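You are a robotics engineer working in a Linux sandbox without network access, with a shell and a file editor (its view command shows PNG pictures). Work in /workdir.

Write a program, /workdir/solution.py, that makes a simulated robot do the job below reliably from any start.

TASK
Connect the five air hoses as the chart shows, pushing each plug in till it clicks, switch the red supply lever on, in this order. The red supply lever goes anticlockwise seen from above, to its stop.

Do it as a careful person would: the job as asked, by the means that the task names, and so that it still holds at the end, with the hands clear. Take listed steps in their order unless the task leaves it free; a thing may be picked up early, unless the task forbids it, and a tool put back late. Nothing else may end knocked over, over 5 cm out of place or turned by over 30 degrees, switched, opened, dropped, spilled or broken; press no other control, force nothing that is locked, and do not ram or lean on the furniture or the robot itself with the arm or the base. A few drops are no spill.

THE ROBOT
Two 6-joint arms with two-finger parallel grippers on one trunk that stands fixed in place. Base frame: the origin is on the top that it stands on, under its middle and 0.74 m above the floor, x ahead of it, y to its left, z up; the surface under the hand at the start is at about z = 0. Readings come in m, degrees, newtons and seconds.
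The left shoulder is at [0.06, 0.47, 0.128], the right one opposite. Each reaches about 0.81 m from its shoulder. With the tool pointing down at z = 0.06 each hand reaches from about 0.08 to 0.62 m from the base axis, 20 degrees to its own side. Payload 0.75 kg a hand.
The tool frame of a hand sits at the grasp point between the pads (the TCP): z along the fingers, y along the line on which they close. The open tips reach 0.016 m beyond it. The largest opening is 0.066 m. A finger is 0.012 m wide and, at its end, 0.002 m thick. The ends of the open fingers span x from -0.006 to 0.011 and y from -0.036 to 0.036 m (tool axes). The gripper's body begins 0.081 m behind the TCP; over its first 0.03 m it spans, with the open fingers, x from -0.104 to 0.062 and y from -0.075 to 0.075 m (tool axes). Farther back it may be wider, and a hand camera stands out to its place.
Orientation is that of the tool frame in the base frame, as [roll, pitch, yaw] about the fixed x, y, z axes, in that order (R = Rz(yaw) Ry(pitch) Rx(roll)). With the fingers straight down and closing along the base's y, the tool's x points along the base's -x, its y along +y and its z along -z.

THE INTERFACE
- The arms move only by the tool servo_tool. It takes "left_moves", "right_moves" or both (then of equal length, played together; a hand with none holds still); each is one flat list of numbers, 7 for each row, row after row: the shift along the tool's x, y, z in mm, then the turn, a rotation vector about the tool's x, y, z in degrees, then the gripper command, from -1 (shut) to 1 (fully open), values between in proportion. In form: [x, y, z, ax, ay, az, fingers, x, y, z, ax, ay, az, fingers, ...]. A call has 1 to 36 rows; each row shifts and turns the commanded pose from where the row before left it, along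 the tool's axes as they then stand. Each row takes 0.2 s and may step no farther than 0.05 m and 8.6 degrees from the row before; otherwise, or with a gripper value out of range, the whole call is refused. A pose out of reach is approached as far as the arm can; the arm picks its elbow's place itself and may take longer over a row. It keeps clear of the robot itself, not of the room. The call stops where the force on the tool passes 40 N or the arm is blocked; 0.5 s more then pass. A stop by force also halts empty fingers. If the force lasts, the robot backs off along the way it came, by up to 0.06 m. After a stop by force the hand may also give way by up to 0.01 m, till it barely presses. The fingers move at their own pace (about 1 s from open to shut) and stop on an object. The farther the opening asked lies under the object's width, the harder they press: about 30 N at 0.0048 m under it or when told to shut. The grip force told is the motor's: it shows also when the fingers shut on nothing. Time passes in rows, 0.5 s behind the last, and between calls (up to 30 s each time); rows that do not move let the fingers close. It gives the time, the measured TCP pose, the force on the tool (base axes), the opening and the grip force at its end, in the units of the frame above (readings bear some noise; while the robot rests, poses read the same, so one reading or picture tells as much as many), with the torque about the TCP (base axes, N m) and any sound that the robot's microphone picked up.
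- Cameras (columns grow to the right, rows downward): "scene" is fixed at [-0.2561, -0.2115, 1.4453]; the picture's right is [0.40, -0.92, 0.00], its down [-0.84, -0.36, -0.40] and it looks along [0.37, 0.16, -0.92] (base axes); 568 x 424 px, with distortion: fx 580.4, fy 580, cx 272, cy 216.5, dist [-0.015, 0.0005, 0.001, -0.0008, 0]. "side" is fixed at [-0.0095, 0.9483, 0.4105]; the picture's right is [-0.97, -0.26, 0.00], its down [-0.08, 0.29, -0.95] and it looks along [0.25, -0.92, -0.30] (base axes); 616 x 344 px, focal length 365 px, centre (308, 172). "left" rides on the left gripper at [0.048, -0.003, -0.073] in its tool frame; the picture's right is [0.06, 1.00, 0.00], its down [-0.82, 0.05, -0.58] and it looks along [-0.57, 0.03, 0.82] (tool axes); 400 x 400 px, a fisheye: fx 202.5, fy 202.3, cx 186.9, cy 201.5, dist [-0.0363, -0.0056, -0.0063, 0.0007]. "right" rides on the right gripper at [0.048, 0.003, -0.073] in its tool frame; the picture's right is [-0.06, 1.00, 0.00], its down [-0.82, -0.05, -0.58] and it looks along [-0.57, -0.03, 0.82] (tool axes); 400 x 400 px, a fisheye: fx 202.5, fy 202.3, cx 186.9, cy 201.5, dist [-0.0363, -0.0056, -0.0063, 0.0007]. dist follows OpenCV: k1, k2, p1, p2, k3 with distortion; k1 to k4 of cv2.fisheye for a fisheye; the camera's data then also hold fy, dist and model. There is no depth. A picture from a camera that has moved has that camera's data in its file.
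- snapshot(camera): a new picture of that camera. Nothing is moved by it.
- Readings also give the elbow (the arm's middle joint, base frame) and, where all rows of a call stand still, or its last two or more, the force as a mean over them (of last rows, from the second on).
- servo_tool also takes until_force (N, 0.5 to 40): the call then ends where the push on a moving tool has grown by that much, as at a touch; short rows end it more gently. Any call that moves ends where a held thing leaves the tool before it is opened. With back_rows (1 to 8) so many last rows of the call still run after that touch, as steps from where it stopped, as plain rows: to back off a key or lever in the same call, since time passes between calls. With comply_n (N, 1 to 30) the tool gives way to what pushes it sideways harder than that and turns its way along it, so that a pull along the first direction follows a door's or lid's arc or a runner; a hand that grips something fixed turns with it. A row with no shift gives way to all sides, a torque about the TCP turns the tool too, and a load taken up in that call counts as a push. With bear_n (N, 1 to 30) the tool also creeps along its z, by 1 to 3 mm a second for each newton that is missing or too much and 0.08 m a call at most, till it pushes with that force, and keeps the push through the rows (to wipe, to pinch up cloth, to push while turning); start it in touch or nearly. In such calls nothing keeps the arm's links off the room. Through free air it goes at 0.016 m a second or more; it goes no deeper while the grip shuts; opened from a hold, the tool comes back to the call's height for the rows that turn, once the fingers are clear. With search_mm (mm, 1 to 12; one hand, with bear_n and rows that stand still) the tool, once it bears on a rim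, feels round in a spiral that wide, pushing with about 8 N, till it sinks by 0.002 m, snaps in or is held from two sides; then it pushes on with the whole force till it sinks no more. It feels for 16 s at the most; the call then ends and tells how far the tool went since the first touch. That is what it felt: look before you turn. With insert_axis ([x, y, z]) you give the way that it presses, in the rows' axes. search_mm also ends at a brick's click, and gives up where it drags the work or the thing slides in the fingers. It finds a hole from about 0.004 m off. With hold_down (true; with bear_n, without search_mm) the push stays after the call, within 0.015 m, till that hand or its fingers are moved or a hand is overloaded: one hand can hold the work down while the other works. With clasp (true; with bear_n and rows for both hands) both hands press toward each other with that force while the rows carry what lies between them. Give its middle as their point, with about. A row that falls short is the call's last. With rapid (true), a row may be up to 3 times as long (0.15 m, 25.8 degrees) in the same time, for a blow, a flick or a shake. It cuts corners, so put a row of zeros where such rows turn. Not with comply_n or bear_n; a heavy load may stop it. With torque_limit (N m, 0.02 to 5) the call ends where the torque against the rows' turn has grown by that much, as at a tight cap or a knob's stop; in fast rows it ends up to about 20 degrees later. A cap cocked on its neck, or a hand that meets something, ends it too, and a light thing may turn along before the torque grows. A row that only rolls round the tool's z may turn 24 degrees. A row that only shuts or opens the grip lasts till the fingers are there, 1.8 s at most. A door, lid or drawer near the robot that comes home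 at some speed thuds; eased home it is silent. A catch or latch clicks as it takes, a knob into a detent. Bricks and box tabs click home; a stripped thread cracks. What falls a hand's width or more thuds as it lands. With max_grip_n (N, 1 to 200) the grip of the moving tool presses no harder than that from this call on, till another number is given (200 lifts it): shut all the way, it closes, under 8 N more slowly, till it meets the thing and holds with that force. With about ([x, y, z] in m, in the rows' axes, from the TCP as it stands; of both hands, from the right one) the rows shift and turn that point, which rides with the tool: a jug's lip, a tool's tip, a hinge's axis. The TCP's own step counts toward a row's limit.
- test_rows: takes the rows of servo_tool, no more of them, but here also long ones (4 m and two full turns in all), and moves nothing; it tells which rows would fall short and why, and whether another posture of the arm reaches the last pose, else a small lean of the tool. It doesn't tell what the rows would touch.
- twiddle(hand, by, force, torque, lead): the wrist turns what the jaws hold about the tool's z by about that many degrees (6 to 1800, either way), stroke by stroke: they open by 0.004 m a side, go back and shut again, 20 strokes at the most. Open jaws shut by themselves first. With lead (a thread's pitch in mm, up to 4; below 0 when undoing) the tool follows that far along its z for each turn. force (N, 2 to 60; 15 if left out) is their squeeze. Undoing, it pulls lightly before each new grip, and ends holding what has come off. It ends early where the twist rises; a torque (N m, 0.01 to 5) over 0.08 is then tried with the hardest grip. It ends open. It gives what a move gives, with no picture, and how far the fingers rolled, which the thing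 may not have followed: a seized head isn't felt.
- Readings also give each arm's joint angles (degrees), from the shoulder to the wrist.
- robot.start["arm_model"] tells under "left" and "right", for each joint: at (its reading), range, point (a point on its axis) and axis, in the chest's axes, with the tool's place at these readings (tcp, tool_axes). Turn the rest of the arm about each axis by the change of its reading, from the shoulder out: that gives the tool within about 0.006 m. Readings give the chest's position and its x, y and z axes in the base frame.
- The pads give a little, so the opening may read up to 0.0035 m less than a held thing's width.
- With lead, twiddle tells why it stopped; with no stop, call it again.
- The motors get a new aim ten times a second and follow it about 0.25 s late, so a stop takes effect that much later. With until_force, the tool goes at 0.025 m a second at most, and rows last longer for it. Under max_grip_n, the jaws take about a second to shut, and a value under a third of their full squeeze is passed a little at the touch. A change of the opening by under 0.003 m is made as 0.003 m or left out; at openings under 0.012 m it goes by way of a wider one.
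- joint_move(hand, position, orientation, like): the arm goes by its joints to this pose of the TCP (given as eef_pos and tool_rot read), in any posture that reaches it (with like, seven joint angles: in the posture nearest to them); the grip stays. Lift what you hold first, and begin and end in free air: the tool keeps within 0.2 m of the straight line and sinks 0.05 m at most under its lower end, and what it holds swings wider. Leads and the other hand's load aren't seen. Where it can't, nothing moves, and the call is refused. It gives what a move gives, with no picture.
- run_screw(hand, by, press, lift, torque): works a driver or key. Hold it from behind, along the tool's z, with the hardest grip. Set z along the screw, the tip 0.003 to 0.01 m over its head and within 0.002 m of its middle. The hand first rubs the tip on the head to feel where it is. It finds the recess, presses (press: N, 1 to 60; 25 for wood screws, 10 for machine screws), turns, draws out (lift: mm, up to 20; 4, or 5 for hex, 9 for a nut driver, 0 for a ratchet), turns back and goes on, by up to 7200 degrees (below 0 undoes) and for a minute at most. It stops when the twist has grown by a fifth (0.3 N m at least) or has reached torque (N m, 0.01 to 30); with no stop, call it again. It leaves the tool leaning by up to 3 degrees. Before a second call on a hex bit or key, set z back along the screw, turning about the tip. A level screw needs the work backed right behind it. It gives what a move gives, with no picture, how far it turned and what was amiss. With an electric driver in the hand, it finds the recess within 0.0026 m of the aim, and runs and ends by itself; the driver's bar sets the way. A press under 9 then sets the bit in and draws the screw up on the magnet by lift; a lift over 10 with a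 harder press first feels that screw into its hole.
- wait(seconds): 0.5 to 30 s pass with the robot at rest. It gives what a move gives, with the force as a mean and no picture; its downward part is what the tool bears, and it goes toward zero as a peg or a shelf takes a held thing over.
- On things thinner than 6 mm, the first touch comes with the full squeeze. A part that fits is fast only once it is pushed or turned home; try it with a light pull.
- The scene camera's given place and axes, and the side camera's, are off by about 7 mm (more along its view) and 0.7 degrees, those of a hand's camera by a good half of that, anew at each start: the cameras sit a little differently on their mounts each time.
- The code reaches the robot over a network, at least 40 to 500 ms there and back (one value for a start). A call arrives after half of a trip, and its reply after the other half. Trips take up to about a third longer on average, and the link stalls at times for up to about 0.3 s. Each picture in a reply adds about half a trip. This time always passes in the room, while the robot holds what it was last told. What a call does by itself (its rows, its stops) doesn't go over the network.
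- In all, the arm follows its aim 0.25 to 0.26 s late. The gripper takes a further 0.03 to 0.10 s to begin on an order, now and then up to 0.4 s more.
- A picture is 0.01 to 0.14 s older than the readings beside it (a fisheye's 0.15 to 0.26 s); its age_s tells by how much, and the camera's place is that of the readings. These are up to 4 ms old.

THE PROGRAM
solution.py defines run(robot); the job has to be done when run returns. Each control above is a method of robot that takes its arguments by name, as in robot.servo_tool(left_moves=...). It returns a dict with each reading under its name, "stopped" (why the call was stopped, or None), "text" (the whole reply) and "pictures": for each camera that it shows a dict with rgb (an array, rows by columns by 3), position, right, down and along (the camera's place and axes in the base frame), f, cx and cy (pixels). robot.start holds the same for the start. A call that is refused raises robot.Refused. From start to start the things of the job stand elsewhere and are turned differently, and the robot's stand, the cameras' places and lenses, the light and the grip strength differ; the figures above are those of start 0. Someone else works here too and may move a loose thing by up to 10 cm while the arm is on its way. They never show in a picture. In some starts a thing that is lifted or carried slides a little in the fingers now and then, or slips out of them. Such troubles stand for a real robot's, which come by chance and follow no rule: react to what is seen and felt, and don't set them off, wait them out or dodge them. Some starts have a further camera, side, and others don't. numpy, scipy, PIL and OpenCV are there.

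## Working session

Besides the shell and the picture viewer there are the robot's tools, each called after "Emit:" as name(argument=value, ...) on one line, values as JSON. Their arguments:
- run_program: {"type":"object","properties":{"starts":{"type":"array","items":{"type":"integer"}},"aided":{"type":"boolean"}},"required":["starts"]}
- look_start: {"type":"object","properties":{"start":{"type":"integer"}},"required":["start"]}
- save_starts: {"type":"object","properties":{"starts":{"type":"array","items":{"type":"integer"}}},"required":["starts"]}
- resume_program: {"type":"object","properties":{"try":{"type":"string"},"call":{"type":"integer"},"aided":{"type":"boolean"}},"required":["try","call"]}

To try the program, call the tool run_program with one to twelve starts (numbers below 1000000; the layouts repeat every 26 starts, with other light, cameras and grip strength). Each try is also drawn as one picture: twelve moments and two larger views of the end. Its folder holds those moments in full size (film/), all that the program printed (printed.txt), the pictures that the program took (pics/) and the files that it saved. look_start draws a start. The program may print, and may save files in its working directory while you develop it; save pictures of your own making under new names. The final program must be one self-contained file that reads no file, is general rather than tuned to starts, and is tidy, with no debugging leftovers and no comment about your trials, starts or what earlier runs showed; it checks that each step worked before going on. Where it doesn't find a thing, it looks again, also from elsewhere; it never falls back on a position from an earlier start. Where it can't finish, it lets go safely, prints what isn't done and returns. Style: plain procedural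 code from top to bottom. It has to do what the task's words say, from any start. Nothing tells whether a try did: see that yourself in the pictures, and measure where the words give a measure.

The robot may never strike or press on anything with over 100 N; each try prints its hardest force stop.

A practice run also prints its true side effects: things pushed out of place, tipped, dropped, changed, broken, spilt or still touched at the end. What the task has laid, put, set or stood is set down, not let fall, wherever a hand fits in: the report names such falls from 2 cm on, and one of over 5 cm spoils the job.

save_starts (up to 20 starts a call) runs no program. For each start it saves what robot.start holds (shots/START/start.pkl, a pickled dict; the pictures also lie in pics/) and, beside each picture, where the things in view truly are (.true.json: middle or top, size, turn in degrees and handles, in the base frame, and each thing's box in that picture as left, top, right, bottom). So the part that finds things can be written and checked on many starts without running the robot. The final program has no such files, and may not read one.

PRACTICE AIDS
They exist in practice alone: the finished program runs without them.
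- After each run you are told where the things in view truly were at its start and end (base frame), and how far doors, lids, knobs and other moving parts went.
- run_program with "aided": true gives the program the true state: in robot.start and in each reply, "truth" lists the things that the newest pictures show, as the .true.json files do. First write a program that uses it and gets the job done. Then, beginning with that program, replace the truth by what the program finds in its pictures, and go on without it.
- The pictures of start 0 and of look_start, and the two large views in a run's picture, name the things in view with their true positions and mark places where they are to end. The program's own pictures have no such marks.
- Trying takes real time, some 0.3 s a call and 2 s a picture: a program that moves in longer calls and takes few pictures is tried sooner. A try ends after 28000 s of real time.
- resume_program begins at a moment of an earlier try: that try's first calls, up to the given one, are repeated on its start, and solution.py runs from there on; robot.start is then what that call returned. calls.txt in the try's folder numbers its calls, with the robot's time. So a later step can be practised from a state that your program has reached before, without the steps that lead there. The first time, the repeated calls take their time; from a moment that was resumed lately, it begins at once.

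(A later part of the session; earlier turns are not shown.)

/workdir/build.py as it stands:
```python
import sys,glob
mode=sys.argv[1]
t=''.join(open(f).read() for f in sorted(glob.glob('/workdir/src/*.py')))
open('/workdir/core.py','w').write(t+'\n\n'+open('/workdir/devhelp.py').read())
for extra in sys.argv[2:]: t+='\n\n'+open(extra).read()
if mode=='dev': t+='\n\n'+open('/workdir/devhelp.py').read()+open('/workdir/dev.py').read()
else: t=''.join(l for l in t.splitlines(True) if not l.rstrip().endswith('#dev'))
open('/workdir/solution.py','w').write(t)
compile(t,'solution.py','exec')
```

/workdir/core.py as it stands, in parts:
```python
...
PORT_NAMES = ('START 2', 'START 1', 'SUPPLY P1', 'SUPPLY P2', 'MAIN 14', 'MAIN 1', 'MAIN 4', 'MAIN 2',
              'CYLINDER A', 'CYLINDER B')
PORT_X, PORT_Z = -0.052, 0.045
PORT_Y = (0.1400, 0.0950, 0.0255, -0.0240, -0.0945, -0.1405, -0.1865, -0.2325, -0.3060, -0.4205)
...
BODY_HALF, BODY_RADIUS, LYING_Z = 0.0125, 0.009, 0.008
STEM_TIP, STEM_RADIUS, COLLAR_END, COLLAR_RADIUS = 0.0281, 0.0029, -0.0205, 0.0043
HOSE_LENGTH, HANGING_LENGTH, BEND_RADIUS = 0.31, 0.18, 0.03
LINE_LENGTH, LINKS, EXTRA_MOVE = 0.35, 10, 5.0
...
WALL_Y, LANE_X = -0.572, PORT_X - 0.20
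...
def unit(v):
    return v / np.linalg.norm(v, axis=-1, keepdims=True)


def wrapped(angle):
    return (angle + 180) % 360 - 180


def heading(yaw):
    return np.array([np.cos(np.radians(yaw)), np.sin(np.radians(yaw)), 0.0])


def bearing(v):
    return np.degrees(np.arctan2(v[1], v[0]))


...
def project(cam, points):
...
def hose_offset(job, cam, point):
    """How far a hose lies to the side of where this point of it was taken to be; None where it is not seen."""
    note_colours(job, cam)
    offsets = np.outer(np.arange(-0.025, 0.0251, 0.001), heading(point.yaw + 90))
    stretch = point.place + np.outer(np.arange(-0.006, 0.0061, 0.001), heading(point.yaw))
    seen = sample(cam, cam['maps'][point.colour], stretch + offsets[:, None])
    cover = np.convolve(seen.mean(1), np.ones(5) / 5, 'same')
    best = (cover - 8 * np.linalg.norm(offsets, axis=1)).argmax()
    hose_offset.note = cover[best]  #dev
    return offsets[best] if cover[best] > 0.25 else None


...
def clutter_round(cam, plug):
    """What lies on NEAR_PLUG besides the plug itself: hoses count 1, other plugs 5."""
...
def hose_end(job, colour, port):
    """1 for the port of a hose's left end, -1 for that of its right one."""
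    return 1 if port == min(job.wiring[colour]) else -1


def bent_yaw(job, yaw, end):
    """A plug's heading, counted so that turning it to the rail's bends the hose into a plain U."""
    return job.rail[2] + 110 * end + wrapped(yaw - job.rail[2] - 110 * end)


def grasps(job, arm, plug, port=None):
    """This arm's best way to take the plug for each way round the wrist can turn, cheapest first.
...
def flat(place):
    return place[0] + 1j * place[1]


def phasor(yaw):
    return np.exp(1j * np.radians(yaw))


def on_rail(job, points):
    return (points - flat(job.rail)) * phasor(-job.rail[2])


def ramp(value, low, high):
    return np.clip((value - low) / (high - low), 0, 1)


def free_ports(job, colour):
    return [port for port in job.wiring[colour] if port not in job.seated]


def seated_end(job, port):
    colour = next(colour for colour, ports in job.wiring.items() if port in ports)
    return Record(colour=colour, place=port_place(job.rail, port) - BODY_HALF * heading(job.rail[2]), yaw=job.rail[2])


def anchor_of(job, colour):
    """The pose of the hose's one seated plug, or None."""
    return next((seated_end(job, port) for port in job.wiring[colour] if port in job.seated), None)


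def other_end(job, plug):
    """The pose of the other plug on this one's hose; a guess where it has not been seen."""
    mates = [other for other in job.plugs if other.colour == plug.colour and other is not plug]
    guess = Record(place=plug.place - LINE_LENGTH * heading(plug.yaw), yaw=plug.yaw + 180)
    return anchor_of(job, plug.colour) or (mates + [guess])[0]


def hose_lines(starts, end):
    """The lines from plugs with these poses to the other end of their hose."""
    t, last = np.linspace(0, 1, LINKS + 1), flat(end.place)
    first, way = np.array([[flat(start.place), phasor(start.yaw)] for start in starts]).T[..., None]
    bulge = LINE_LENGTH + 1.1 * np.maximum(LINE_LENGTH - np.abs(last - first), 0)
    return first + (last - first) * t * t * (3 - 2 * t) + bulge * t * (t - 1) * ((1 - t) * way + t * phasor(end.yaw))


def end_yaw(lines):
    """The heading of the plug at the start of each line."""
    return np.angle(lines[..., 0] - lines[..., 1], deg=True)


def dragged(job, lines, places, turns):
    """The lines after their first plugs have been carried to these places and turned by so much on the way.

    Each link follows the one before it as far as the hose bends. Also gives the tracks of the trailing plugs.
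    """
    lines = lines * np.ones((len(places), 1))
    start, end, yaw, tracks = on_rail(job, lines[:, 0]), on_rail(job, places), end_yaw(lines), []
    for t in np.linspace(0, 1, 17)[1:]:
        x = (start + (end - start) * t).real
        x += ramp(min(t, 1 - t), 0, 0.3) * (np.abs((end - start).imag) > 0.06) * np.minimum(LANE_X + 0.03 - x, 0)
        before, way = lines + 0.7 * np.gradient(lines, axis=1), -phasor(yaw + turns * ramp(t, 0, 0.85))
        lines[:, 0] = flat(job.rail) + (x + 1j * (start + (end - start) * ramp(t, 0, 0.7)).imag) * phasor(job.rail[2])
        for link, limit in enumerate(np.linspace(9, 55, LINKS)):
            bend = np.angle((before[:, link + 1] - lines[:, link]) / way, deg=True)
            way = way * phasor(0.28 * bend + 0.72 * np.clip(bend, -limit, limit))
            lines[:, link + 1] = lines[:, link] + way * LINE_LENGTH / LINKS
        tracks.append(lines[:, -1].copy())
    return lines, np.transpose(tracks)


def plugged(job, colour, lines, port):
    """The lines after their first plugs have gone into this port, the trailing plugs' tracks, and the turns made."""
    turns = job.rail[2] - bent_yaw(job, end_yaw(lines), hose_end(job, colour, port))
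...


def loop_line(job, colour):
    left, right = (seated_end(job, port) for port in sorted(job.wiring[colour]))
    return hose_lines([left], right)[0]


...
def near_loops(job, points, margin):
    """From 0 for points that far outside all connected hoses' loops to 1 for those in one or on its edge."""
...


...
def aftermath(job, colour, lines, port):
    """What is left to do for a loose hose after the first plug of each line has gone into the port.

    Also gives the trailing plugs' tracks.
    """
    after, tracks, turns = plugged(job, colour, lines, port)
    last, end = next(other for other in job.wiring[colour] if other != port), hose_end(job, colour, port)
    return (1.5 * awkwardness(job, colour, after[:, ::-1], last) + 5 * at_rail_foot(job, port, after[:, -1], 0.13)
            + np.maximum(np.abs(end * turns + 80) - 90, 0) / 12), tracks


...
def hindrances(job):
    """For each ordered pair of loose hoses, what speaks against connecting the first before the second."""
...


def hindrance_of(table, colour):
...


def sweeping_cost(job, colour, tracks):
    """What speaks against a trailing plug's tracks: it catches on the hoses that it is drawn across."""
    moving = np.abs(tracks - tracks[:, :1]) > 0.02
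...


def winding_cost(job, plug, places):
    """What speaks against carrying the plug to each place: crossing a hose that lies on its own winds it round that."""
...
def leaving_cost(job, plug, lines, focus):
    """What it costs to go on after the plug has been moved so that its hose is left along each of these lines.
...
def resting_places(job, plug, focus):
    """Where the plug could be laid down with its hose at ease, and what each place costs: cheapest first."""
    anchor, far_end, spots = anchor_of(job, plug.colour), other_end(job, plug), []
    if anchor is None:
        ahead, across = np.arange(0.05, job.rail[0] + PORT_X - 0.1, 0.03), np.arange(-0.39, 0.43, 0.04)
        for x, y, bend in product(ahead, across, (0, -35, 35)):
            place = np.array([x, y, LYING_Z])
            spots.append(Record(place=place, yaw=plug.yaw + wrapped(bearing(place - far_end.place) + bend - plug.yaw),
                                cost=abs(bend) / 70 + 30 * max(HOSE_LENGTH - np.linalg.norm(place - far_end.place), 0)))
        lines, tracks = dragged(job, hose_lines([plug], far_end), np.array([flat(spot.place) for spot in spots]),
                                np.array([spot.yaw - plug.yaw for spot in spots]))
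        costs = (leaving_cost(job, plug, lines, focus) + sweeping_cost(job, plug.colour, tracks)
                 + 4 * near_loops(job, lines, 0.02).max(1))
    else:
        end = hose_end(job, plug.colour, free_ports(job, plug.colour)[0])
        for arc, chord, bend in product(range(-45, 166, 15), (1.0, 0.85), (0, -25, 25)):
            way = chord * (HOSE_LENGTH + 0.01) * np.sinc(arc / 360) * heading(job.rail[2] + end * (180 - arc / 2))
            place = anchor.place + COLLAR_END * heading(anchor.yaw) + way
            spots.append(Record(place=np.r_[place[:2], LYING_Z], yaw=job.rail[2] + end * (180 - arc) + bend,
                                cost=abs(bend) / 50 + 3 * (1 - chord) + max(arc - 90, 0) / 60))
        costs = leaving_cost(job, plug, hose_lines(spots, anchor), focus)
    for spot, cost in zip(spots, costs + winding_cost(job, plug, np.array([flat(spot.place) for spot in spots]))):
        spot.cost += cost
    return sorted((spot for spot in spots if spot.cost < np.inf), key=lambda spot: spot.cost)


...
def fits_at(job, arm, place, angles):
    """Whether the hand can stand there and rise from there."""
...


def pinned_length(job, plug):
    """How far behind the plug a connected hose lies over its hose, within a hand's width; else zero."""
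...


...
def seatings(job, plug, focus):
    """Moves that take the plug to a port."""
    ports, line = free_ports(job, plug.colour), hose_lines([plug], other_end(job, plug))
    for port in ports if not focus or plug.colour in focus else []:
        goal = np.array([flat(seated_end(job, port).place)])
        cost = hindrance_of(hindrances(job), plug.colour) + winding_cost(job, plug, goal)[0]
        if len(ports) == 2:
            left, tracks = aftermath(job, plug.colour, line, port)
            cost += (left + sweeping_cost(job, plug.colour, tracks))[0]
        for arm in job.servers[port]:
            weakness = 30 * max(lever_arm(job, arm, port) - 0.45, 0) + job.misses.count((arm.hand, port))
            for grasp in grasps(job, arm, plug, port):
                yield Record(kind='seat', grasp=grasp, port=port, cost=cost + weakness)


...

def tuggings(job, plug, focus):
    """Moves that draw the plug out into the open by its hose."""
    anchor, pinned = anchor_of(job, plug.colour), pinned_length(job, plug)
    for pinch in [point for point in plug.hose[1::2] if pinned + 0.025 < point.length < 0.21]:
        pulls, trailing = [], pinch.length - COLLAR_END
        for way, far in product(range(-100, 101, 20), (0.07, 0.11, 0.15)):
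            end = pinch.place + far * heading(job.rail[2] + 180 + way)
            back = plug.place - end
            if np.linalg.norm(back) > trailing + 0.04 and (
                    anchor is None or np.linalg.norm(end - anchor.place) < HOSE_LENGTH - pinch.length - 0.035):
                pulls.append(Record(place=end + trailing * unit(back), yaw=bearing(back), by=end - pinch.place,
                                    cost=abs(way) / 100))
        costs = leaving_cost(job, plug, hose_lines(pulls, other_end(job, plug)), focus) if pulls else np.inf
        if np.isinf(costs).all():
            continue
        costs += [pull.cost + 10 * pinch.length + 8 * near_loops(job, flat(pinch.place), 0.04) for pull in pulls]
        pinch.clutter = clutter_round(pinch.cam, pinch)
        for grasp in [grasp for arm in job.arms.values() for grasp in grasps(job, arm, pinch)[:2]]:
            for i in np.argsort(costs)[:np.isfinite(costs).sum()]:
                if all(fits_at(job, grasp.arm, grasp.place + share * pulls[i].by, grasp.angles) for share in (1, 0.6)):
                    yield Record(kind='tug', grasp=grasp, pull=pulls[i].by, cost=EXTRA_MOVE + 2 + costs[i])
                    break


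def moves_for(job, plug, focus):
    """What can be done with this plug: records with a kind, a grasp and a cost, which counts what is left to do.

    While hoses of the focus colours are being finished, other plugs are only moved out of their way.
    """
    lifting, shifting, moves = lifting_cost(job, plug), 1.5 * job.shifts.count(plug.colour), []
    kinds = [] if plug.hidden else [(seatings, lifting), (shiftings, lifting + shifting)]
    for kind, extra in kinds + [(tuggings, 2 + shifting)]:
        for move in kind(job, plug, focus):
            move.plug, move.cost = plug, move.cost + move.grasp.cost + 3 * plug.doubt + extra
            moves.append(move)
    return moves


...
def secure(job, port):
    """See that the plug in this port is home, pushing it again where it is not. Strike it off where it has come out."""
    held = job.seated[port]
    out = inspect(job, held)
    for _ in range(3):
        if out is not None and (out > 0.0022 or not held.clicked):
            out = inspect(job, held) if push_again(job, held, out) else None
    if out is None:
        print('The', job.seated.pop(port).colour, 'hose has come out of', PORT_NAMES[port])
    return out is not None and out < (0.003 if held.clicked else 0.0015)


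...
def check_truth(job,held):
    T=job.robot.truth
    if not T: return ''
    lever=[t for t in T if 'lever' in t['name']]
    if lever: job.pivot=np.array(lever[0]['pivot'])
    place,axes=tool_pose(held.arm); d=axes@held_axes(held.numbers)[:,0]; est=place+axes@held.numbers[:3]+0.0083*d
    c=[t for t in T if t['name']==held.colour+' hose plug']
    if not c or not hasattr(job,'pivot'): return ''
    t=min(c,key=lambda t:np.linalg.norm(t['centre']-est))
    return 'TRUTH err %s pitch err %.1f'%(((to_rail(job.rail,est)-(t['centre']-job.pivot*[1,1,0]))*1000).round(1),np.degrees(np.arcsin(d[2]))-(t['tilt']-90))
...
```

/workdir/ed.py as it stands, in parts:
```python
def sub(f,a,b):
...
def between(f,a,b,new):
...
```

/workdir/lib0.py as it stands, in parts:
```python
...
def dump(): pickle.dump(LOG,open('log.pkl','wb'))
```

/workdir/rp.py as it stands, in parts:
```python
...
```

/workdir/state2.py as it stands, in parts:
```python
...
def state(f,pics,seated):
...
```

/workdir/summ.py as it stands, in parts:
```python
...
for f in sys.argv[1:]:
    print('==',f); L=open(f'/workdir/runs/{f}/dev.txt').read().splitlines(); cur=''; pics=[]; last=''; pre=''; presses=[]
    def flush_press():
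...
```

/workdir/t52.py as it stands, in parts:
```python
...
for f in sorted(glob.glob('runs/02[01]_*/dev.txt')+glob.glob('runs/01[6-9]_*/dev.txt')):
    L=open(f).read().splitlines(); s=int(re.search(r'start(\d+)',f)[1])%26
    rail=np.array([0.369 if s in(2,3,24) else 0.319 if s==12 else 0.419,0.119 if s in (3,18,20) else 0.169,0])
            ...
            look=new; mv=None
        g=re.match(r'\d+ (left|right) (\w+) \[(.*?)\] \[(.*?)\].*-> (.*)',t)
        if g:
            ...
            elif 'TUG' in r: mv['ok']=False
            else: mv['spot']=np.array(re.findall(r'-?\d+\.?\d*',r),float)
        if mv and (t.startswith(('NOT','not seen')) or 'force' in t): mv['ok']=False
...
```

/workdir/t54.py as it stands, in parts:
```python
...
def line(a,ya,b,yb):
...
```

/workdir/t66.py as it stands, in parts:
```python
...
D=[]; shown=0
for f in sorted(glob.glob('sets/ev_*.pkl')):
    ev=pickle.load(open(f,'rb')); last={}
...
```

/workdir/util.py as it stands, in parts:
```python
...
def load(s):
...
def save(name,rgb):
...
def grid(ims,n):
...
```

```bash
cd /workdir; cat > t68.py <<'E'
# dataset: moves of loose hoses; poses from the looks, places from the truth
import re,glob,pickle,numpy as np
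from core import *
D=[]
for fe in sorted(glob.glob('sets/ev_*.pkl')):
    f=fe[8:-4]; ev=pickle.load(open(fe,'rb')); L=open(f'runs/{f}/dev.txt').read().splitlines(); s=int(re.search(r'start(\d+)',f)[1])%26
    rail=np.array([0.369 if s in(2,3,24) else 0.319 if s==12 else 0.419,0.119 if s in (3,18,20) else 0.169,0])
    def true(i,c): return [flat(o['centre']) for o in ev[i][2].get('truth') or [] if o['name']==c+' hose plug']
    def yaw_at(look,c,z):
        n=[p for p in look if p[0]==c[:3] and abs(complex(p[1],p[2])-z)<0.025]
        return n[0][3] if n else np.nan
    look=None; mv=None; pic=0
    for l in L:
        t=l.strip()
        if t.startswith('[pic'):
            pic=int(t.split()[1])
            if mv and 'held' not in t: mv.setdefault('pics',[]).append(pic)
        if t.startswith('look'):
            new=[(c,float(x),float(y),float(a)) for c,x,y,a in re.findall(r'(\w+)\((\S+?),(\S+?),(\S+?)\)(?!\?)',t)]
            if mv and look and mv['ok']:
                c=mv['colour']; b=true(mv['i'],c); a=max((true(k,c) for k in mv['pics'][-3:]),key=len)
                if len(b)==2 and len(a)==2:
                    b.sort(key=lambda z:abs(z-complex(*mv['at'])))
                    goal=complex(rail[0]+PORT_X-BODY_HALF,rail[1]+PORT_Y[mv['port']]) if 'port' in mv else complex(*mv['spot'][:2])
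                    a.sort(key=lambda z:abs(z-goal)); y=[yaw_at(look,c,z) for z in b]
                    if not np.isnan(y).any() and abs(a[0]-goal)<0.04 and 'clicked' not in mv:
                        D.append(dict(mv,f=f,rail=rail,plug=(b[0],y[0]),mate=(b[1],y[1]),after=(a[1],yaw_at(new,c,a[1])),goal=goal))
            look=new; mv=None
        g=re.match(r'\d+ (left|right) (\w+) \[(.*?)\] \[(.*?)\].*-> (.*)',t)
        if g:
            mv=dict(hand=g[1],colour=g[2],at=np.array(g[3].split(),float),angles=np.array(g[4].split(),float),ok=True,i=pic); r=g[5].replace('PINNED','').strip()
            if r in PORT_NAMES: mv['port']=PORT_NAMES.index(r)
            elif 'TUG' in r: mv['ok']=False
            else: mv['spot']=np.array(re.findall(r'-?\d+\.?\d*',r),float)
        if mv and (t.startswith(('NOT','not seen')) or 'force' in t or 'lifted 0' in t): mv['ok']=False
for d in D:
    rev=abs(wrapped(d['angles'][0]-d['plug'][1]))>90; y0=d['angles'][0]+180*rev; y0+=wrapped(d['plug'][1]-y0)
    d['turn']=180*rev-y0 if 'port' in d else d['spot'][2]-wrapped(d['plug'][1])
    if 'spot' in d and abs(d['turn'])>250: d['turn']=wrapped(d['turn'])
pickle.dump(D,open('drag3.pkl','wb')); print(len(D),sum('port' in d for d in D))
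E=[]
for d in D:
    job=Record(rail=d['rail']); R=lambda p:Record(place=np.array([p[0].real,p[0].imag,0]),yaw=p[1])
    lines,tr=dragged(job,hose_lines([R(d['plug'])],R(d['mate'])),np.array([d['goal']]),np.array([d['turn']]))
    E.append(abs(lines[0,-1]-d['after'][0]))
    if E[-1]>0.09 or d['after'][0].real<0.02: print(d['f'],d['i'],d['colour'],'port' in d,np.round([d['plug'][0],d['mate'][0],d['goal']],2),round(d['turn']),'true',np.round(d['after'][0],2),'model',np.round(lines[0,-1],2))
print(np.percentile(E,[50,75,90,97]).round(3))
from util import *
im=np.full((800,900,3),255,np.uint8)
def px(z): return (int(450+z.imag*1100),int(480-z.real*1100))
for r in (0.1,0.2,0.3,0.365): cv2.circle(im,px(0j),int(r*1100),(200,200,200),1)
for d in D:
    a=-phasor(d['plug'][1]+d['turn']); z=(d['after'][0]-d['goal'])/a; moved=abs(d['after'][0]-d['mate'][0])
    cv2.circle(im,px(z),3,((255,0,0) if 'port' in d else (255,0,255)) if moved>0.03 else (0,0,255),-1)
    if not np.isnan(d['after'][1]): cv2.line(im,px(z),px(z-0.025*phasor(d['after'][1])/a),(0,150,0),1)
save('a',im)
E
python3 t68.py
```

```text
327 166
022_start22 160 red True [0.22-0.j   0.33+0.34j 0.35-0.14j] 108 true (0.32+0.15j) model (0.24+0.11j)
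022_start22 367 blue True [0.2 -0.41j 0.12-0.05j 0.35+0.03j] 73 true (0.04+0.18j) model (0.1+0.06j)
022_start8 191 red True [0.17+0.29j 0.22-0.06j 0.35-0.02j] -93 true (0.32-0.23j) model (0.19-0.21j)
023_start26 401 red False [0.34+0.42j 0.04+0.25j 0.2 -0.07j] -124 true 0.22j model (0.02+0.22j)
023_start33 261 green True [0.39+0.45j 0.33+0.09j 0.35+0.26j] -86 true (0.34+0.1j) model (0.43+0.35j)
023_start40 601 blue True [0.27-0.36j 0.15-0.04j 0.35+0.03j] 59 true (0.26+0.02j) model (0.05+0.12j)
023_start40 719 red False [0.26-0.11j 0.17+0.02j 0.26-0.35j] 65 true (0.3-0.01j) model (0.1-0.08j)
023_start51 111 red True [0.23+0.37j 0.26+0.j   0.35-0.02j] -90 true (0.33-0.09j) model (0.26-0.18j)
023_start51 300 blue True [0.24-0.39j 0.11-0.06j 0.35+0.03j] 71 true (0.03+0.13j) model (0.11+0.07j)
024_start34 418 blue True [0.24-0.32j 0.12+0.01j 0.35+0.03j] 40 true (0.08+0.16j) model (0.11+0.07j)
024_start40 359 blue False [0.23+0.06j 0.22-0.3j  0.17+0.29j] -30 true (0.11-0.05j) model (0.21-0.05j)
024_start48 196 red True [0.22-0.j   0.33+0.34j 0.35-0.14j] 109 true (0.32+0.15j) model (0.24+0.11j)
024_start55 212 blue False [0.32-0.46j 0.08-0.22j 0.14-0.03j] 68 true (-0.1-0.12j) model (0.03-0.11j)
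024_start55 326 black False [ 0.2 -0.16j -0.06-0.36j  0.2 -0.35j] -29 true (-0.08-0.37j) model (-0.15-0.35j)
024_start55 512 black False [ 0.21-0.34j -0.08-0.37j  0.2 -0.31j] -32 true (-0.1-0.37j) model (-0.11-0.33j)
024_start55 572 black False [ 0.21-0.3j  -0.1 -0.37j  0.17-0.27j] -9 true (-0.11-0.37j) model (-0.15-0.35j)
024_start55 1123 blue False [-0.08-0.08j  0.15+0.15j  0.11-0.19j] -236 true (0.15+0.15j) model (0.07-0.19j)
024_start66 537 black True [0.3 -0.43j 0.05-0.19j 0.35-0.25j] 82 true (0.02-0.15j) model (0.03-0.16j)
024_start76 361 yellow False [0.11+0.14j 0.18-0.22j 0.08-0.19j] 47 true (0.2-0.24j) model (0.24-0.45j)
024_start76 545 yellow False [0.11-0.27j 0.21-0.21j 0.14-0.03j] 36 true (0.21-0.21j) model (0.05-0.09j)
025_start104 425 red False [0.34+0.41j 0.04+0.25j 0.23-0.03j] -117 true (-0+0.23j) model (-0.02+0.18j)
025_start105 293 green True [0.35+0.47j 0.35+0.1j  0.35+0.26j] -97 true (0.35+0.11j) model (0.42+0.37j)
025_start107 213 blue False [0.33-0.46j 0.08-0.22j 0.11+0.09j] 79 true (-0.1-0.14j) model (-0.07-0.12j)
025_start107 498 black False [ 0.19-0.16j -0.06-0.38j  0.11-0.07j] -4 true (-0.05-0.39j) model (-0.03-0.36j)
025_start107 556 black True [ 0.11-0.06j -0.05-0.39j  0.3 -0.11j] -62 true (0.01-0.29j) model (0.01-0.28j)
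025_start108 186 red False [0.35+0.49j 0.35+0.12j 0.17-0.11j] -176 true (0.33+0.11j) model (0.13-0.05j)
025_start108 207 red True [0.33+0.11j 0.17-0.12j 0.35-0.02j] 21 true (0.14-0.16j) model (0.11-0.06j)
025_start108 543 blue True [0.1 -0.3j  0.05+0.06j 0.35+0.03j] 80 true (0.02+0.13j) model (0.06+0.11j)
025_start128 434 blue True [0.04-0.29j 0.11-0.05j 0.3 +0.03j] 72 true (0.19-0.02j) model (0.08+0.08j)
[0.024 0.038 0.064 0.131]
```

View /workdir/v/a.png

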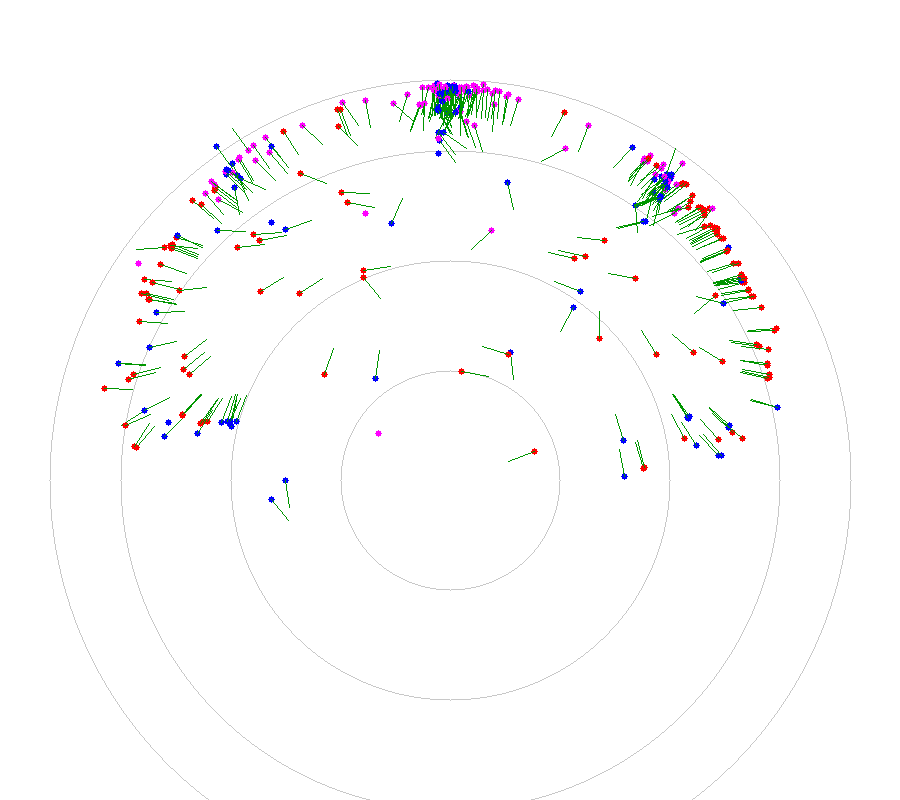

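```bash
cd /workdir; cat > t69.py <<'E'
import pickle,numpy as np
from core import *
D=pickle.load(open('drag3.pkl','rb'))
D.append(dict(f='118',i=0,colour='red',rail=np.array([.419,.169,0]),plug=(0.282+0.531j,82),mate=(0.069+0.29j,-160),goal=0.14-0.03j,turn=-161,after=(-0.122+0.176j,0),spot=1))
def path(job,a,b):
    start,end=on_rail(job,a),on_rail(job,b); out=[]
    for t in np.linspace(0,1,17)[1:]:
        x=(start+(end-start)*t).real
        x+=ramp(min(t,1-t),0,0.3)*(np.abs((end-start).imag)>0.06)*np.minimum(LANE_X+0.03-x,0)
        out.append(flat(job.rail)+x+1j*(start+(end-start)*ramp(t,0,0.7)).imag)
    return np.array(out)
rows=[]
for d in D:
    job=Record(rail=d['rail']); R=lambda p:Record(place=np.array([p[0].real,p[0].imag,0]),yaw=p[1])
    lines,tr=dragged(job,hose_lines([R(d['plug'])],R(d['mate'])),np.array([d['goal']]),np.array([d['turn']]))
    res=[]
    for r in (0.2,0.24,0.28):
        z=d['mate'][0]; lo=z.real
        for h in path(job,d['plug'][0],d['goal']):
            z=h+(z-h)*np.clip(abs(z-h),r,0.35)/abs(z-h); lo=min(lo,z.real)
        res.append(lo)
    if min(res+[tr.real.min(),d['after'][0].real])<0.025: rows.append((d['after'][0].real,'%s %4d %-6s %s x0 %.2f true %.2f | model %.2f | rod %s'%(d['f'],d['i'],d['colour'],'seat ' if 'port' in d else 'shift',d['mate'][0].real,d['after'][0].real,tr.real.min(),np.round(res,2))))
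print(len(rows),len(D))
for r in sorted(rows): print(r[1])
E
python3 t69.py
```

```text
23 328
118    0 red    shift x0 0.07 true -0.12 | model -0.03 | rod [-0.   -0.04 -0.08]
024_start55  572 black  shift x0 -0.10 true -0.11 | model -0.15 | rod [-0.1 -0.1 -0.1]
024_start55  512 black  shift x0 -0.08 true -0.10 | model -0.11 | rod [-0.08 -0.08 -0.08]
024_start55  212 blue   shift x0 0.08 true -0.10 | model 0.01 | rod [-0.05 -0.09 -0.14]
025_start107  213 blue   shift x0 0.08 true -0.10 | model -0.07 | rod [-0.05 -0.09 -0.13]
024_start55  326 black  shift x0 -0.06 true -0.08 | model -0.20 | rod [-0.06 -0.09 -0.13]
025_start107  498 black  shift x0 -0.06 true -0.05 | model -0.06 | rod [-0.06 -0.06 -0.06]
025_start104  425 red    shift x0 0.04 true -0.00 | model -0.07 | rod [ 0.   -0.04 -0.08]
023_start26  401 red    shift x0 0.04 true 0.00 | model -0.07 | rod [ 0.   -0.04 -0.08]
025_start107  556 black  seat  x0 -0.05 true 0.01 | model -0.04 | rod [-0.05 -0.05 -0.05]
024_start66  537 black  seat  x0 0.05 true 0.02 | model -0.02 | rod [ 0.01 -0.01 -0.04]
025_start108  543 blue   seat  x0 0.05 true 0.02 | model 0.04 | rod [ 0.01 -0.02 -0.04]
022_start8  526 green  seat  x0 0.05 true 0.02 | model -0.10 | rod [ 0.   -0.03 -0.06]
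023_start51  300 blue   seat  x0 0.11 true 0.03 | model 0.08 | rod [-0.   -0.03 -0.05]
024_start76  565 green  shift x0 0.11 true 0.03 | model 0.12 | rod [0.05 0.03 0.01]
023_start29  537 yellow seat  x0 0.04 true 0.03 | model -0.03 | rod [-0.03 -0.05 -0.08]
022_start22  367 blue   seat  x0 0.12 true 0.04 | model 0.07 | rod [ 0.   -0.02 -0.03]
025_start118  519 black  seat  x0 0.05 true 0.05 | model -0.05 | rod [0.05 0.03 0.  ]
024_start34  546 yellow seat  x0 0.05 true 0.05 | model 0.02 | rod [0.05 0.03 0.01]
024_start34  418 blue   seat  x0 0.12 true 0.08 | model 0.08 | rod [ 0.03  0.01 -0.  ]
025_start104  446 red    seat  x0 -0.00 true 0.10 | model 0.01 | rod [-0. -0. -0.]
023_start28  356 red    seat  x0 0.09 true 0.10 | model 0.04 | rod [0.03 0.03 0.02]
023_start26  421 red    seat  x0 0.00 true 0.10 | model 0.02 | rod [0. 0. 0.]
```

```bash
cd /workdir; tail -75 runs/025_start107/dev.txt | grep -v "^   \[pic" | cut -c1-200; grep -n "look" runs/025_start107/dev.txt | tail -3; tail -75 runs/025_start107/dev.txt | grep "\[pic" | tr -d '\n ' 
```

```text
  look 12 blu(0.11,0.09,64) blu(-0.09,-0.14,-173)?H 
  closer blue [0.11  0.091] cost 13.0 -> (array([0.11 , 0.089]), 66)
2088 left blue [0.11  0.089] [66.  0. 10.] 0.038 grasp 0.4 cost 12.9 -> SUPPLY P2 
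   down [-1.1  0.3 -0.8] gap 1.1 [ 0.8 -2.9  2.7] width 17.0 lifted 17.0
   press -40.0 0 [-40.8   1.1   0.3] [ 2.4 -0.6  1.8] [ 0.4 -1.7  3.7] 17.0  
   press -32.0 0 [-33.3   5.6  -4.7] [ 3.1 -2.5  3.8] [-3.3  9.3  0.5] 17.0  
   press -26.0 0 [-26.7   2.1  -2.4] [ 3.4 -3.6  5.1] [-4.3  8.3 -1.3] 17.0  
   press -22.0 0 [-22.7   1.1  -1.7] [ 3.8 -4.2  5.9] [-3.9  8.  -1.1] 17.0  
   press -19.0 0 [-19.5   0.6  -1.4] [ 4.  -4.5  6.6] [-3.5  9.  -0.7] 17.0  
   held True score 0.40 body 1.00 hose 0.80 [ 1.9  0.4 10.7] [ 0.  10.  -0.2] TRUTH err [ 2.1  0.2 -0.3] pitch err -0.5
   mouth [ 0.1 -0.5  0.1] [0. 0. 0.]
   press -15.5 0 [-14.6  -0.   -0.3] [ 3.5 -4.5  6.7] [-4.1  8.3 -0.4] 17.0  
   press -13.0 0 [-13.6  -0.5   0.2] [ 3.8 -4.2  6.6] [-3.6  7.2 -0.6] 17.0  
   press -10.5 0 [-11.    0.9   0.3] [ 4.1 -4.7  6.4] [-4.   8.1 -0.8] 17.0  
   press -8.0 0 [-8.1  0.3 -0.2] [ 4.1 -4.8  6.5] [-3.2  8.6 -0.1] 17.0  
   press -5.5 0 [-5.7  0.8  0. ] [ 4.3 -5.2  6.5] [-4.3  7.5 -0.4] 17.0  
   press -3.0 0 [-2.4  0.1 -0.6] [ 4.  -5.3  6.8] [-4.5  8.1 -1.2] 17.0  
   press -0.5 0 [-0.3 -1.3 -0.4] [ 4.  -4.6  7. ] [-4.6  8.2 -0.5] 17.0  
   press 2.0 0 [ 2.4  0.7 -0.6] [ 4.  -5.   7.3] [-3.4  7.3 -0.3] 17.0  
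   press 4.0 2 [ 3.4  0.  -0.9] [ 4.  -5.   7.3] [-6.5  8.5 -2.4] 17.0  
   press 5.0 4 [ 4.5  0.1 -0.5] [ 4.  -5.   7.3] [-7.4  6.8 -0.8] 17.0  
   press 6.0 8 [ 6.2  0.2 -0.6] [ 4.  -5.   7.3] [-10.2   3.1  -0.4] 17.0  
   press 8.0 13 [10.7  0.3 -0.2] [ 4.  -5.   7.3] [-15.4   6.8  -2. ] 17.0  
   press 13.7 18 [12.2  0.5 -0.4] [ 4.  -5.   7.3] [-18.7   9.8   0.2] 17.0  
   press 15.2 23 [16.3  0.4 -0.3] [ 4.  -5.   7.3] [-15.3   6.8  -1.7] 17.0 SNAP 
   press 18.3 16 [16.3  0.4 -0.3] [ 4.  -5.   7.3] [-23.7  10.3   1.1] 17.0 SNAP 
   press 14.3 0 [16.5 -0.2 -0.3] [ 4.  -5.   7.3] [-0.4  1.   3.4] 17.0 SNAP 
The blue hose has clicked into SUPPLY P2
  look 7 blu(0.01,-0.06,175)? {('blue', 'black')}
  look 7 blu(0.01,-0.06,173)? 
   inspect 0 0.8 score 0.42 filled 1.00 side 0.7
   inspect 1 0.7 score 0.38 filled 1.00 side 1.1
   inspect 2 0.1 score 0.38 filled 1.00 side 0.0
   inspect 3 -0.1 score 0.38 filled 1.00 side -0.3
   inspect 4 -0.7 score 0.43 filled 1.00 side 0.9
   inspect 6 -1.0 score 0.41 filled 1.00 side 0.3
   inspect 7 -0.3 score 0.42 filled 1.00 side -1.2
   inspect 8 -0.2 score 0.42 filled 1.00 side -0.0
   inspect 9 0.1 score 0.45 filled 1.00 side 0.4
  look 7 blu(0.01,-0.06,-2)? 
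Not done: not connected: blue hose to MAIN 1; the supply lever is left off
565:  look 7 blu(0.01,-0.06,175)? {('blue', 'black')}
573:  look 7 blu(0.01,-0.06,173)? 
599:  look 7 blu(0.01,-0.06,-2)? 
[pic1041right][pic1045left][pic1052left][pic1059left][pic1079left][pic1082left][pic1083right][pic1085right][pic1089left][pic1093right][pic1097left][pic1099left][pic1102left][pic1103right][pic1105right][pic1109left][pic1113right][pic1117left][pic1119left][pic1121left][pic1123left][pic1125left][pic1127left][pic1131right][pic1133right][pic1135right][pic1137right][pic1141left][pic1144left][pic1145right][pic1147right][pic1151left][pic1155right][pic1159left]
```

```bash
cd /workdir; cat > t70.py <<'E'
from core import *; import pickle
from state2 import state; job,cams=state('025_start107',[1079,1082,1083,1085,1089,1093,1097][:7],[0,1,2,3,4,6,7,8,9])
for p in job.plugs:
    print(p.colour,p.place.round(3),round(p.yaw),p.doubt,p.hidden,len(p.hose),[tuple(q.place[:2].round(2).tolist()) for q in p.hose[1::4]])
    print([len(grasps(job,a,p)) for a in job.arms.values()],len(moves_for(job,p,[])),len(resting_places(job,p,[])))
    for q in p.hose[1::2]:
        q.clutter=clutter_round(q.cam,q); print(round(q.length,2),[len(grasps(job,a,q)) for a in job.arms.values()],end='; ')
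for mv in sorted(moves_for(job,p,[]),key=lambda m:m.cost)[:3]: print('\n',mv.kind,round(mv.cost,1),mv.grasp.place.round(2),mv.pull.round(2),mv.grasp.angles.round())
from util import *
ims=[]
for cam in cams:
    im=cam['rgb'].copy(); Q=[q for q in p.hose if q.cam is cam]
    for q in Q: cv2.circle(im,tuple(project(cam,q.place).round().astype(int).tolist()),1,(255,0,255),-1)
    ims.append(im)
save('a',grid([ims[k] for k in (0,4,5,6)],4))
E
python3 t70.py
```

```text
blue [ 0.008 -0.061  0.008] 176 0.8118561 False 17 [(0.05, -0.02), (0.09, -0.01), (0.12, 0.01), (0.15, 0.04)]
[0, 0] 0 51
0.04 [0, 0]; 0.06 [2, 2]; 0.08 [2, 2]; 0.1 [2, 2]; 0.12 [2, 2]; 0.14 [2, 2]; 0.16 [2, 2]; 0.18 [2, 2]; 
```

View /workdir/v/a.png

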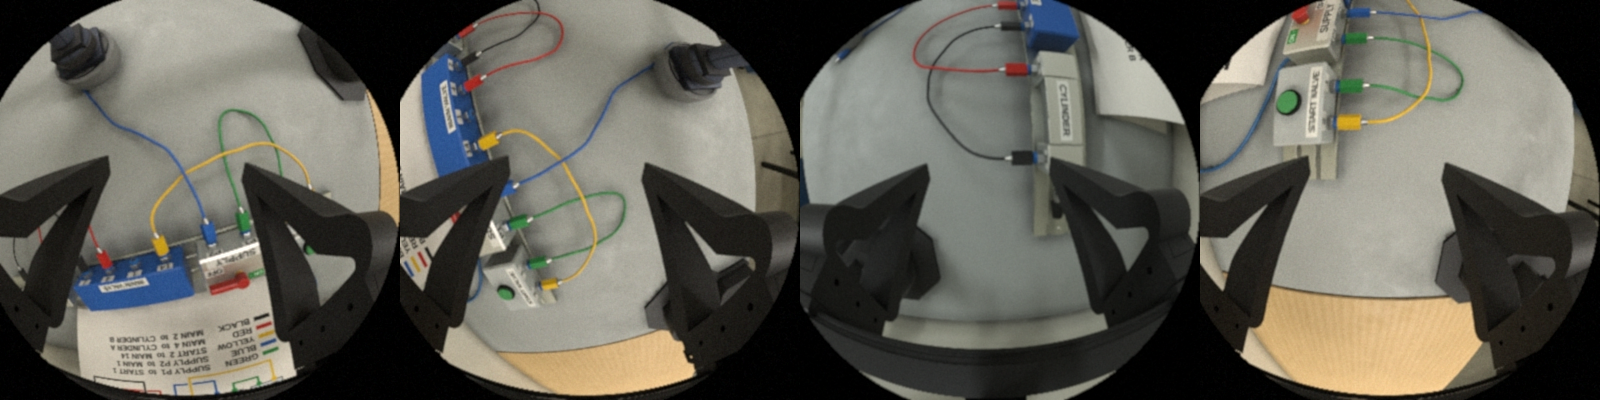

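```bash
cd /workdir; cat > e5.py <<'E'
from ed import *
between(P,'def dragged(','def loop_line(','''def carrying_paths(job, starts, places):
    """The ways along which plugs are carried to these places: the long ones lead out round the front of the rail."""
    t, start, end = np.linspace(0, 1, 17)[1:], on_rail(job, starts)[:, None], on_rail(job, places)[:, None]
    x = (start + (end - start) * t).real
    x += ramp(np.minimum(t, 1 - t), 0, 0.3) * (np.abs((end - start).imag) > 0.06) * np.minimum(LANE_X + 0.03 - x, 0)
    return flat(job.rail) + (x + 1j * (start + (end - start) * ramp(t, 0, 0.7)).imag) * phasor(job.rail[2])


def shoving_cost(paths, loose_ends, length):
    """What speaks against each path of the hand: a stiff hose may shove its loose end to the bench's back edge."""
    end, farthest = loose_ends, loose_ends.real
    for hand in paths.T:
        end = hand + np.clip(np.abs(end - hand), 0.7 * length, length) * phasor(np.angle(end - hand, deg=True))
        farthest = np.minimum(farthest, end.real)
    return 16 * ramp(-farthest, -0.02, 0.08) * (farthest < loose_ends.real - 0.01)


def dragged(job, lines, places, turns):
    """The lines after their first plugs have been carried to these places and turned by so much on the way.

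    Each link follows the one before it as far as the hose bends. Also gives the trailing plugs' tracks and risks.
    """
    lines = lines * np.ones((len(places), 1))
    paths, yaw, tracks = carrying_paths(job, lines[:, 0], places), end_yaw(lines), []
    risks = shoving_cost(paths, lines[:, -1], LINE_LENGTH)
    for t, hand in zip(np.linspace(0, 1, 17)[1:], paths.T):
        before, way = lines + 0.7 * np.gradient(lines, axis=1), -phasor(yaw + turns * ramp(t, 0, 0.85))
        lines[:, 0] = hand
        for link, limit in enumerate(np.linspace(9, 55, LINKS)):
            bend = np.angle((before[:, link + 1] - lines[:, link]) / way, deg=True)
            way = way * phasor(0.28 * bend + 0.72 * np.clip(bend, -limit, limit))
            lines[:, link + 1] = lines[:, link] + way * LINE_LENGTH / LINKS
        tracks.append(lines[:, -1].copy())
    return lines, np.transpose(tracks), risks


''')
sub(P,'''    after, tracks, turns = plugged(job, colour, lines, port)
    last, end = next(other for other in job.wiring[colour] if other != port), hose_end(job, colour, port)
''','''    last, end = next(other for other in job.wiring[colour] if other != port), hose_end(job, colour, port)
    turns = job.rail[2] - bent_yaw(job, end_yaw(lines), end)
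    after, tracks, risks = dragged(job, lines, np.full(len(lines), flat(seated_end(job, port).place)), turns)
''')
sub(P,'''            + np.maximum(np.abs(end * turns + 80) - 90, 0) / 12), tracks''','''            + np.maximum(np.abs(end * turns + 80) - 90, 0) / 12 + risks), tracks''')
sub(P,'''        lines, tracks = dragged(job, hose_lines([plug], far_end), np.array([flat(spot.place) for spot in spots]),
                                np.array([spot.yaw - plug.yaw for spot in spots]))
        costs = (leaving_cost(job, plug, lines, focus) + sweeping_cost(job, plug.colour, tracks)
''','''        lines, tracks, risks = dragged(job, hose_lines([plug], far_end), flats(spots),
                                       np.array([spot.yaw - plug.yaw for spot in spots]))
        costs = (leaving_cost(job, plug, lines, focus) + sweeping_cost(job, plug.colour, tracks) + risks
''')
sub(P,'winding_cost(job, plug, np.array([flat(spot.place) for spot in spots]))','winding_cost(job, plug, flats(spots))')
sub(P,'''def phasor(yaw):''','''def flats(things):
    return np.array([flat(thing.place) for thing in things])


def phasor(yaw):''')
sub(P,'goal = np.array([flat(seated_end(job, port).place)])\n        cost = hindrance_of(hindrances(job), plug.colour) + winding_cost(job, plug, goal)[0]','cost = hindrance_of(hindrances(job), plug.colour) + winding_cost(job, plug, flats([seated_end(job, port)]))[0]')
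between(P,'def tuggings(','def moves_for(','''def pulls_from(job, plug, pinch):
    """Where the plug could be drawn by this point of its hose, and what speaks against each pull itself."""
    anchor, far_end, pulls = anchor_of(job, plug.colour), other_end(job, plug), []
    trailing, leading = pinch.length - COLLAR_END, HOSE_LENGTH - pinch.length
    for way, far in product(range(-160, 181, 20), (0.07, 0.11, 0.15)):
        by = far * heading(job.rail[2] + 180 + way)
        end, back = pinch.place + by, plug.place - pinch.place - by
        if np.linalg.norm(back) > trailing + 0.04 and (
                anchor is None or np.linalg.norm(end - anchor.place) < leading - 0.035):
            path = flat(pinch.place) + np.linspace(0, flat(by), 6)[None]
            risk = 0 if anchor else shoving_cost(path, flats([far_end]), leading - COLLAR_END)[0]
            cost = abs(way) / 100 + 10 * pinch.length + 8 * near_loops(job, path, 0.04).max() + risk
            pulls.append(Record(place=end + trailing * unit(back), yaw=bearing(back), by=by, cost=cost))
    return pulls


def tuggings(job, plug, focus):
    """Moves that draw the plug out into the open by its hose."""
    for pinch in [point for point in plug.hose[1::2] if pinned_length(job, plug) + 0.025 < point.length < 0.21]:
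        pulls = pulls_from(job, plug, pinch)
        costs = leaving_cost(job, plug, hose_lines(pulls, other_end(job, plug)), focus) if pulls else np.inf
        if np.isinf(costs).all():
            continue
        costs += [pull.cost for pull in pulls]
        pinch.clutter = clutter_round(pinch.cam, pinch)
        for grasp in [grasp for arm in job.arms.values() for grasp in grasps(job, arm, pinch)[:2]]:
            for i in np.argsort(costs)[:np.isfinite(costs).sum()]:
                if all(fits_at(job, grasp.arm, grasp.place + share * pulls[i].by, grasp.angles) for share in (1, 0.6)):
                    yield Record(kind='tug', grasp=grasp, pull=pulls[i].by, cost=EXTRA_MOVE + 2 + costs[i])
                    break


''')
E
cat ed.py; python3 e5.py && python3 build.py dev && python3 t70.py; grep -n "plugged" src/*.py
```

```text
def sub(f,a,b):
    f='/workdir/src/'+f; t=open(f).read(); assert t.count(a)==1,(f,a,t.count(a)); open(f,'w').write(t.replace(a,b))
def between(f,a,b,new):
    f='/workdir/src/'+f; t=open(f).read(); i=t.index(a); j=t.index(b,i) if b else len(t); open(f,'w').write(t[:i]+new+t[j:])
H,V,C,P,A,LV,M='10_head.py','20_vision.py','30_calib.py','40_plan.py','50_act.py','60_lever.py','70_main.py'
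blue [ 0.008 -0.061  0.008] 176 0.8118561 False 17 [(0.05, -0.02), (0.09, -0.01), (0.12, 0.01), (0.15, 0.04)]
[0, 0] 24 51
0.04 [0, 0]; 0.06 [2, 2]; 0.08 [2, 2]; 0.1 [2, 2]; 0.12 [2, 2]; 0.14 [2, 2]; 0.16 [2, 2]; 0.18 [2, 2]; 
 tug 20.5 [0.12 0.01 0.02] [ 0.1  -0.04  0.  ] [32.  0.  0.]

 tug 20.5 [0.12 0.01 0.02] [ 0.1  -0.04  0.  ] [32.  0.  0.]

 tug 21.3 [0.13 0.02 0.02] [ 0.1  -0.04  0.  ] [-129.    0.   10.]
```

```bash
cd /workdir; cat > plan_at.py <<'E'
# python3 plan_at.py folder pic [n]: the planner's best moves in the state of the look that precedes that picture
from core import *; import sys,re,time
from state2 import state
f,at=sys.argv[1],int(sys.argv[2]); n=int(sys.argv[3]) if len(sys.argv)>3 else 6
L=open(f'runs/{f}/dev.txt').read().splitlines(); cur=[]; seated=set(); grp=None
for l in L:
    s=l.strip()
    if s.startswith('[pic'):
        if int(s.split()[1])>at: break
        cur.append(int(s.split()[1]))
    elif s.startswith('look'): grp=cur[-int(s.split()[1]):]; st=sorted(seated); cur=[]
    elif 'clicked into' in s: seated.add(PORT_NAMES.index(s.split('into ')[1]))
    elif 'come out of' in s: seated.discard(PORT_NAMES.index(s.split('out of ')[1]))
job,cams=state(f,grp,st); print(grp,st,[(p.colour,p.place[:2].round(2).tolist(),round(p.yaw)) for p in job.plugs],job.riders)
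begun=list({plug.colour for plug in job.plugs if len(free_ports(job, plug.colour)) == 1})
t=time.time(); M=sorted((m for p in job.plugs for m in moves_for(job,p,begun)),key=lambda m:m.cost); print('%.1f s'%(time.time()-t))
seen=set()
for m in M:
    k=(id(m.plug),m.kind,getattr(m,'port',0))
    if k in seen: continue
    seen.add(k); print('%5.1f'%m.cost,m.kind,m.grasp.arm.hand,m.plug.colour,m.plug.place[:2].round(2),PORT_NAMES[m.port] if m.kind=='seat' else (m.spot.place[:2].round(2),round(m.spot.yaw)) if m.kind=='shift' else (m.grasp.place[:2].round(2),m.pull[:2].round(2)))
    if len(seen)>=n: break
E
python3 plan_at.py 025_start107 213; python3 plan_at.py 025_start118 615;  python3 plan_at.py 025_start107 49; python3 plan_at.py 025_start118 51
```

```text
[191, 194, 195, 197, 201, 205, 209] [1, 2] [('black', [0.22, -0.03], 62), ('yellow', [0.2, -0.05], -54), ('yellow', [0.11, 0.28], 97), ('blue', [0.32, -0.46], -30), ('red', [0.05, 0.25], -98), ('black', [0.11, -0.35], -92), ('blue', [0.08, -0.23], -89), ('red', [0.29, 0.49], -123)] {('black', 'blue')}
3.3 s
 12.8 shift right black [ 0.22 -0.03] (array([0.11, 0.05]), 55)
 14.3 shift right blue [ 0.08 -0.23] (array([ 0.11, -0.15]), 89)
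 14.9 seat left yellow [0.11 0.28] START 2
 15.6 seat right black [ 0.22 -0.03] MAIN 2
 15.6 tug right black [ 0.22 -0.03] (array([ 0.19, -0.08]), array([-0.14, -0.05]))
 20.0 tug right black [ 0.11 -0.35] (array([ 0.12, -0.27]), array([-0.14,  0.05]))
[609, 612, 613] [0, 1, 2, 3, 4, 5, 7, 9] [('red', [0.08, 0.28], -163), ('red', [0.28, 0.53], 84)] set()
1.0 s
  5.3 shift left red [0.08 0.28] (array([ 0.14, -0.07]), -103)
 16.0 shift left red [0.28 0.53] (array([0.2 , 0.01]), -66)
 21.0 tug left red [0.28 0.53] (array([0.24, 0.4 ]), array([-0.08, -0.13]))
 24.2 tug left red [0.08 0.28] (array([0.23, 0.37]), array([0.03, 0.15]))
 25.2 seat left red [0.28 0.53] MAIN 4
[43, 46, 47] [] [('blue', [0.26, -0.11], 96), ('yellow', [0.2, -0.05], -59), ('black', [0.22, -0.02], 60), ('green', [0.28, -0.04], -89), ('green', [0.25, 0.31], 97), ('yellow', [0.11, 0.28], 86), ('black', [0.11, -0.35], -92), ('red', [0.25, 0.47], 94), ('blue', [0.31, -0.46], -90), ('red', [0.29, 0.12], -85)] set()
5.2 s
  9.6 shift right blue [ 0.26 -0.11] (array([ 0.08, -0.23]), 101)
  9.7 shift left red [0.29 0.12] (array([0.05, 0.25]), -97)
 19.0 tug left red [0.29 0.12] (array([0.28, 0.18]), array([-0.12,  0.1 ]))
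 20.8 tug right blue [ 0.26 -0.11] (array([ 0.27, -0.18]), array([-0.11, -0.1 ]))
 22.4 shift right blue [ 0.31 -0.46] (array([ 0.17, -0.27]), -85)
 22.9 shift left red [0.25 0.47] (array([ 0.17, -0.11]), -82)
[43, 46, 47, 49] [] [('yellow', [0.18, -0.05], -89), ('red', [0.23, 0.06], -96), ('black', [0.19, -0.0], 103), ('green', [0.29, 0.05], -95), ('blue', [0.3, -0.09], 74), ('black', [0.26, -0.35], -81), ('yellow', [0.16, 0.3], 92), ('blue', [0.19, -0.43], -103), ('red', [0.26, 0.41], 85), ('green', [0.31, 0.4], 85)] {('blue', 'black')}
5.0 s
 11.6 shift right red [0.23 0.06] (array([ 0.2 , -0.27]), -60)
 12.1 shift right blue [ 0.3  -0.09] (array([ 0.26, -0.03]), 45)
 15.0 tug right blue [ 0.3  -0.09] (array([ 0.29, -0.15]), array([-0.15,  0.  ]))
 15.1 shift right yellow [ 0.18 -0.05] (array([ 0.11, -0.19]), -96)
 15.3 shift left yellow [0.16 0.3 ] (array([0.11, 0.25]), 67)
 16.6 seat left green [0.31 0.4 ] START 1
```

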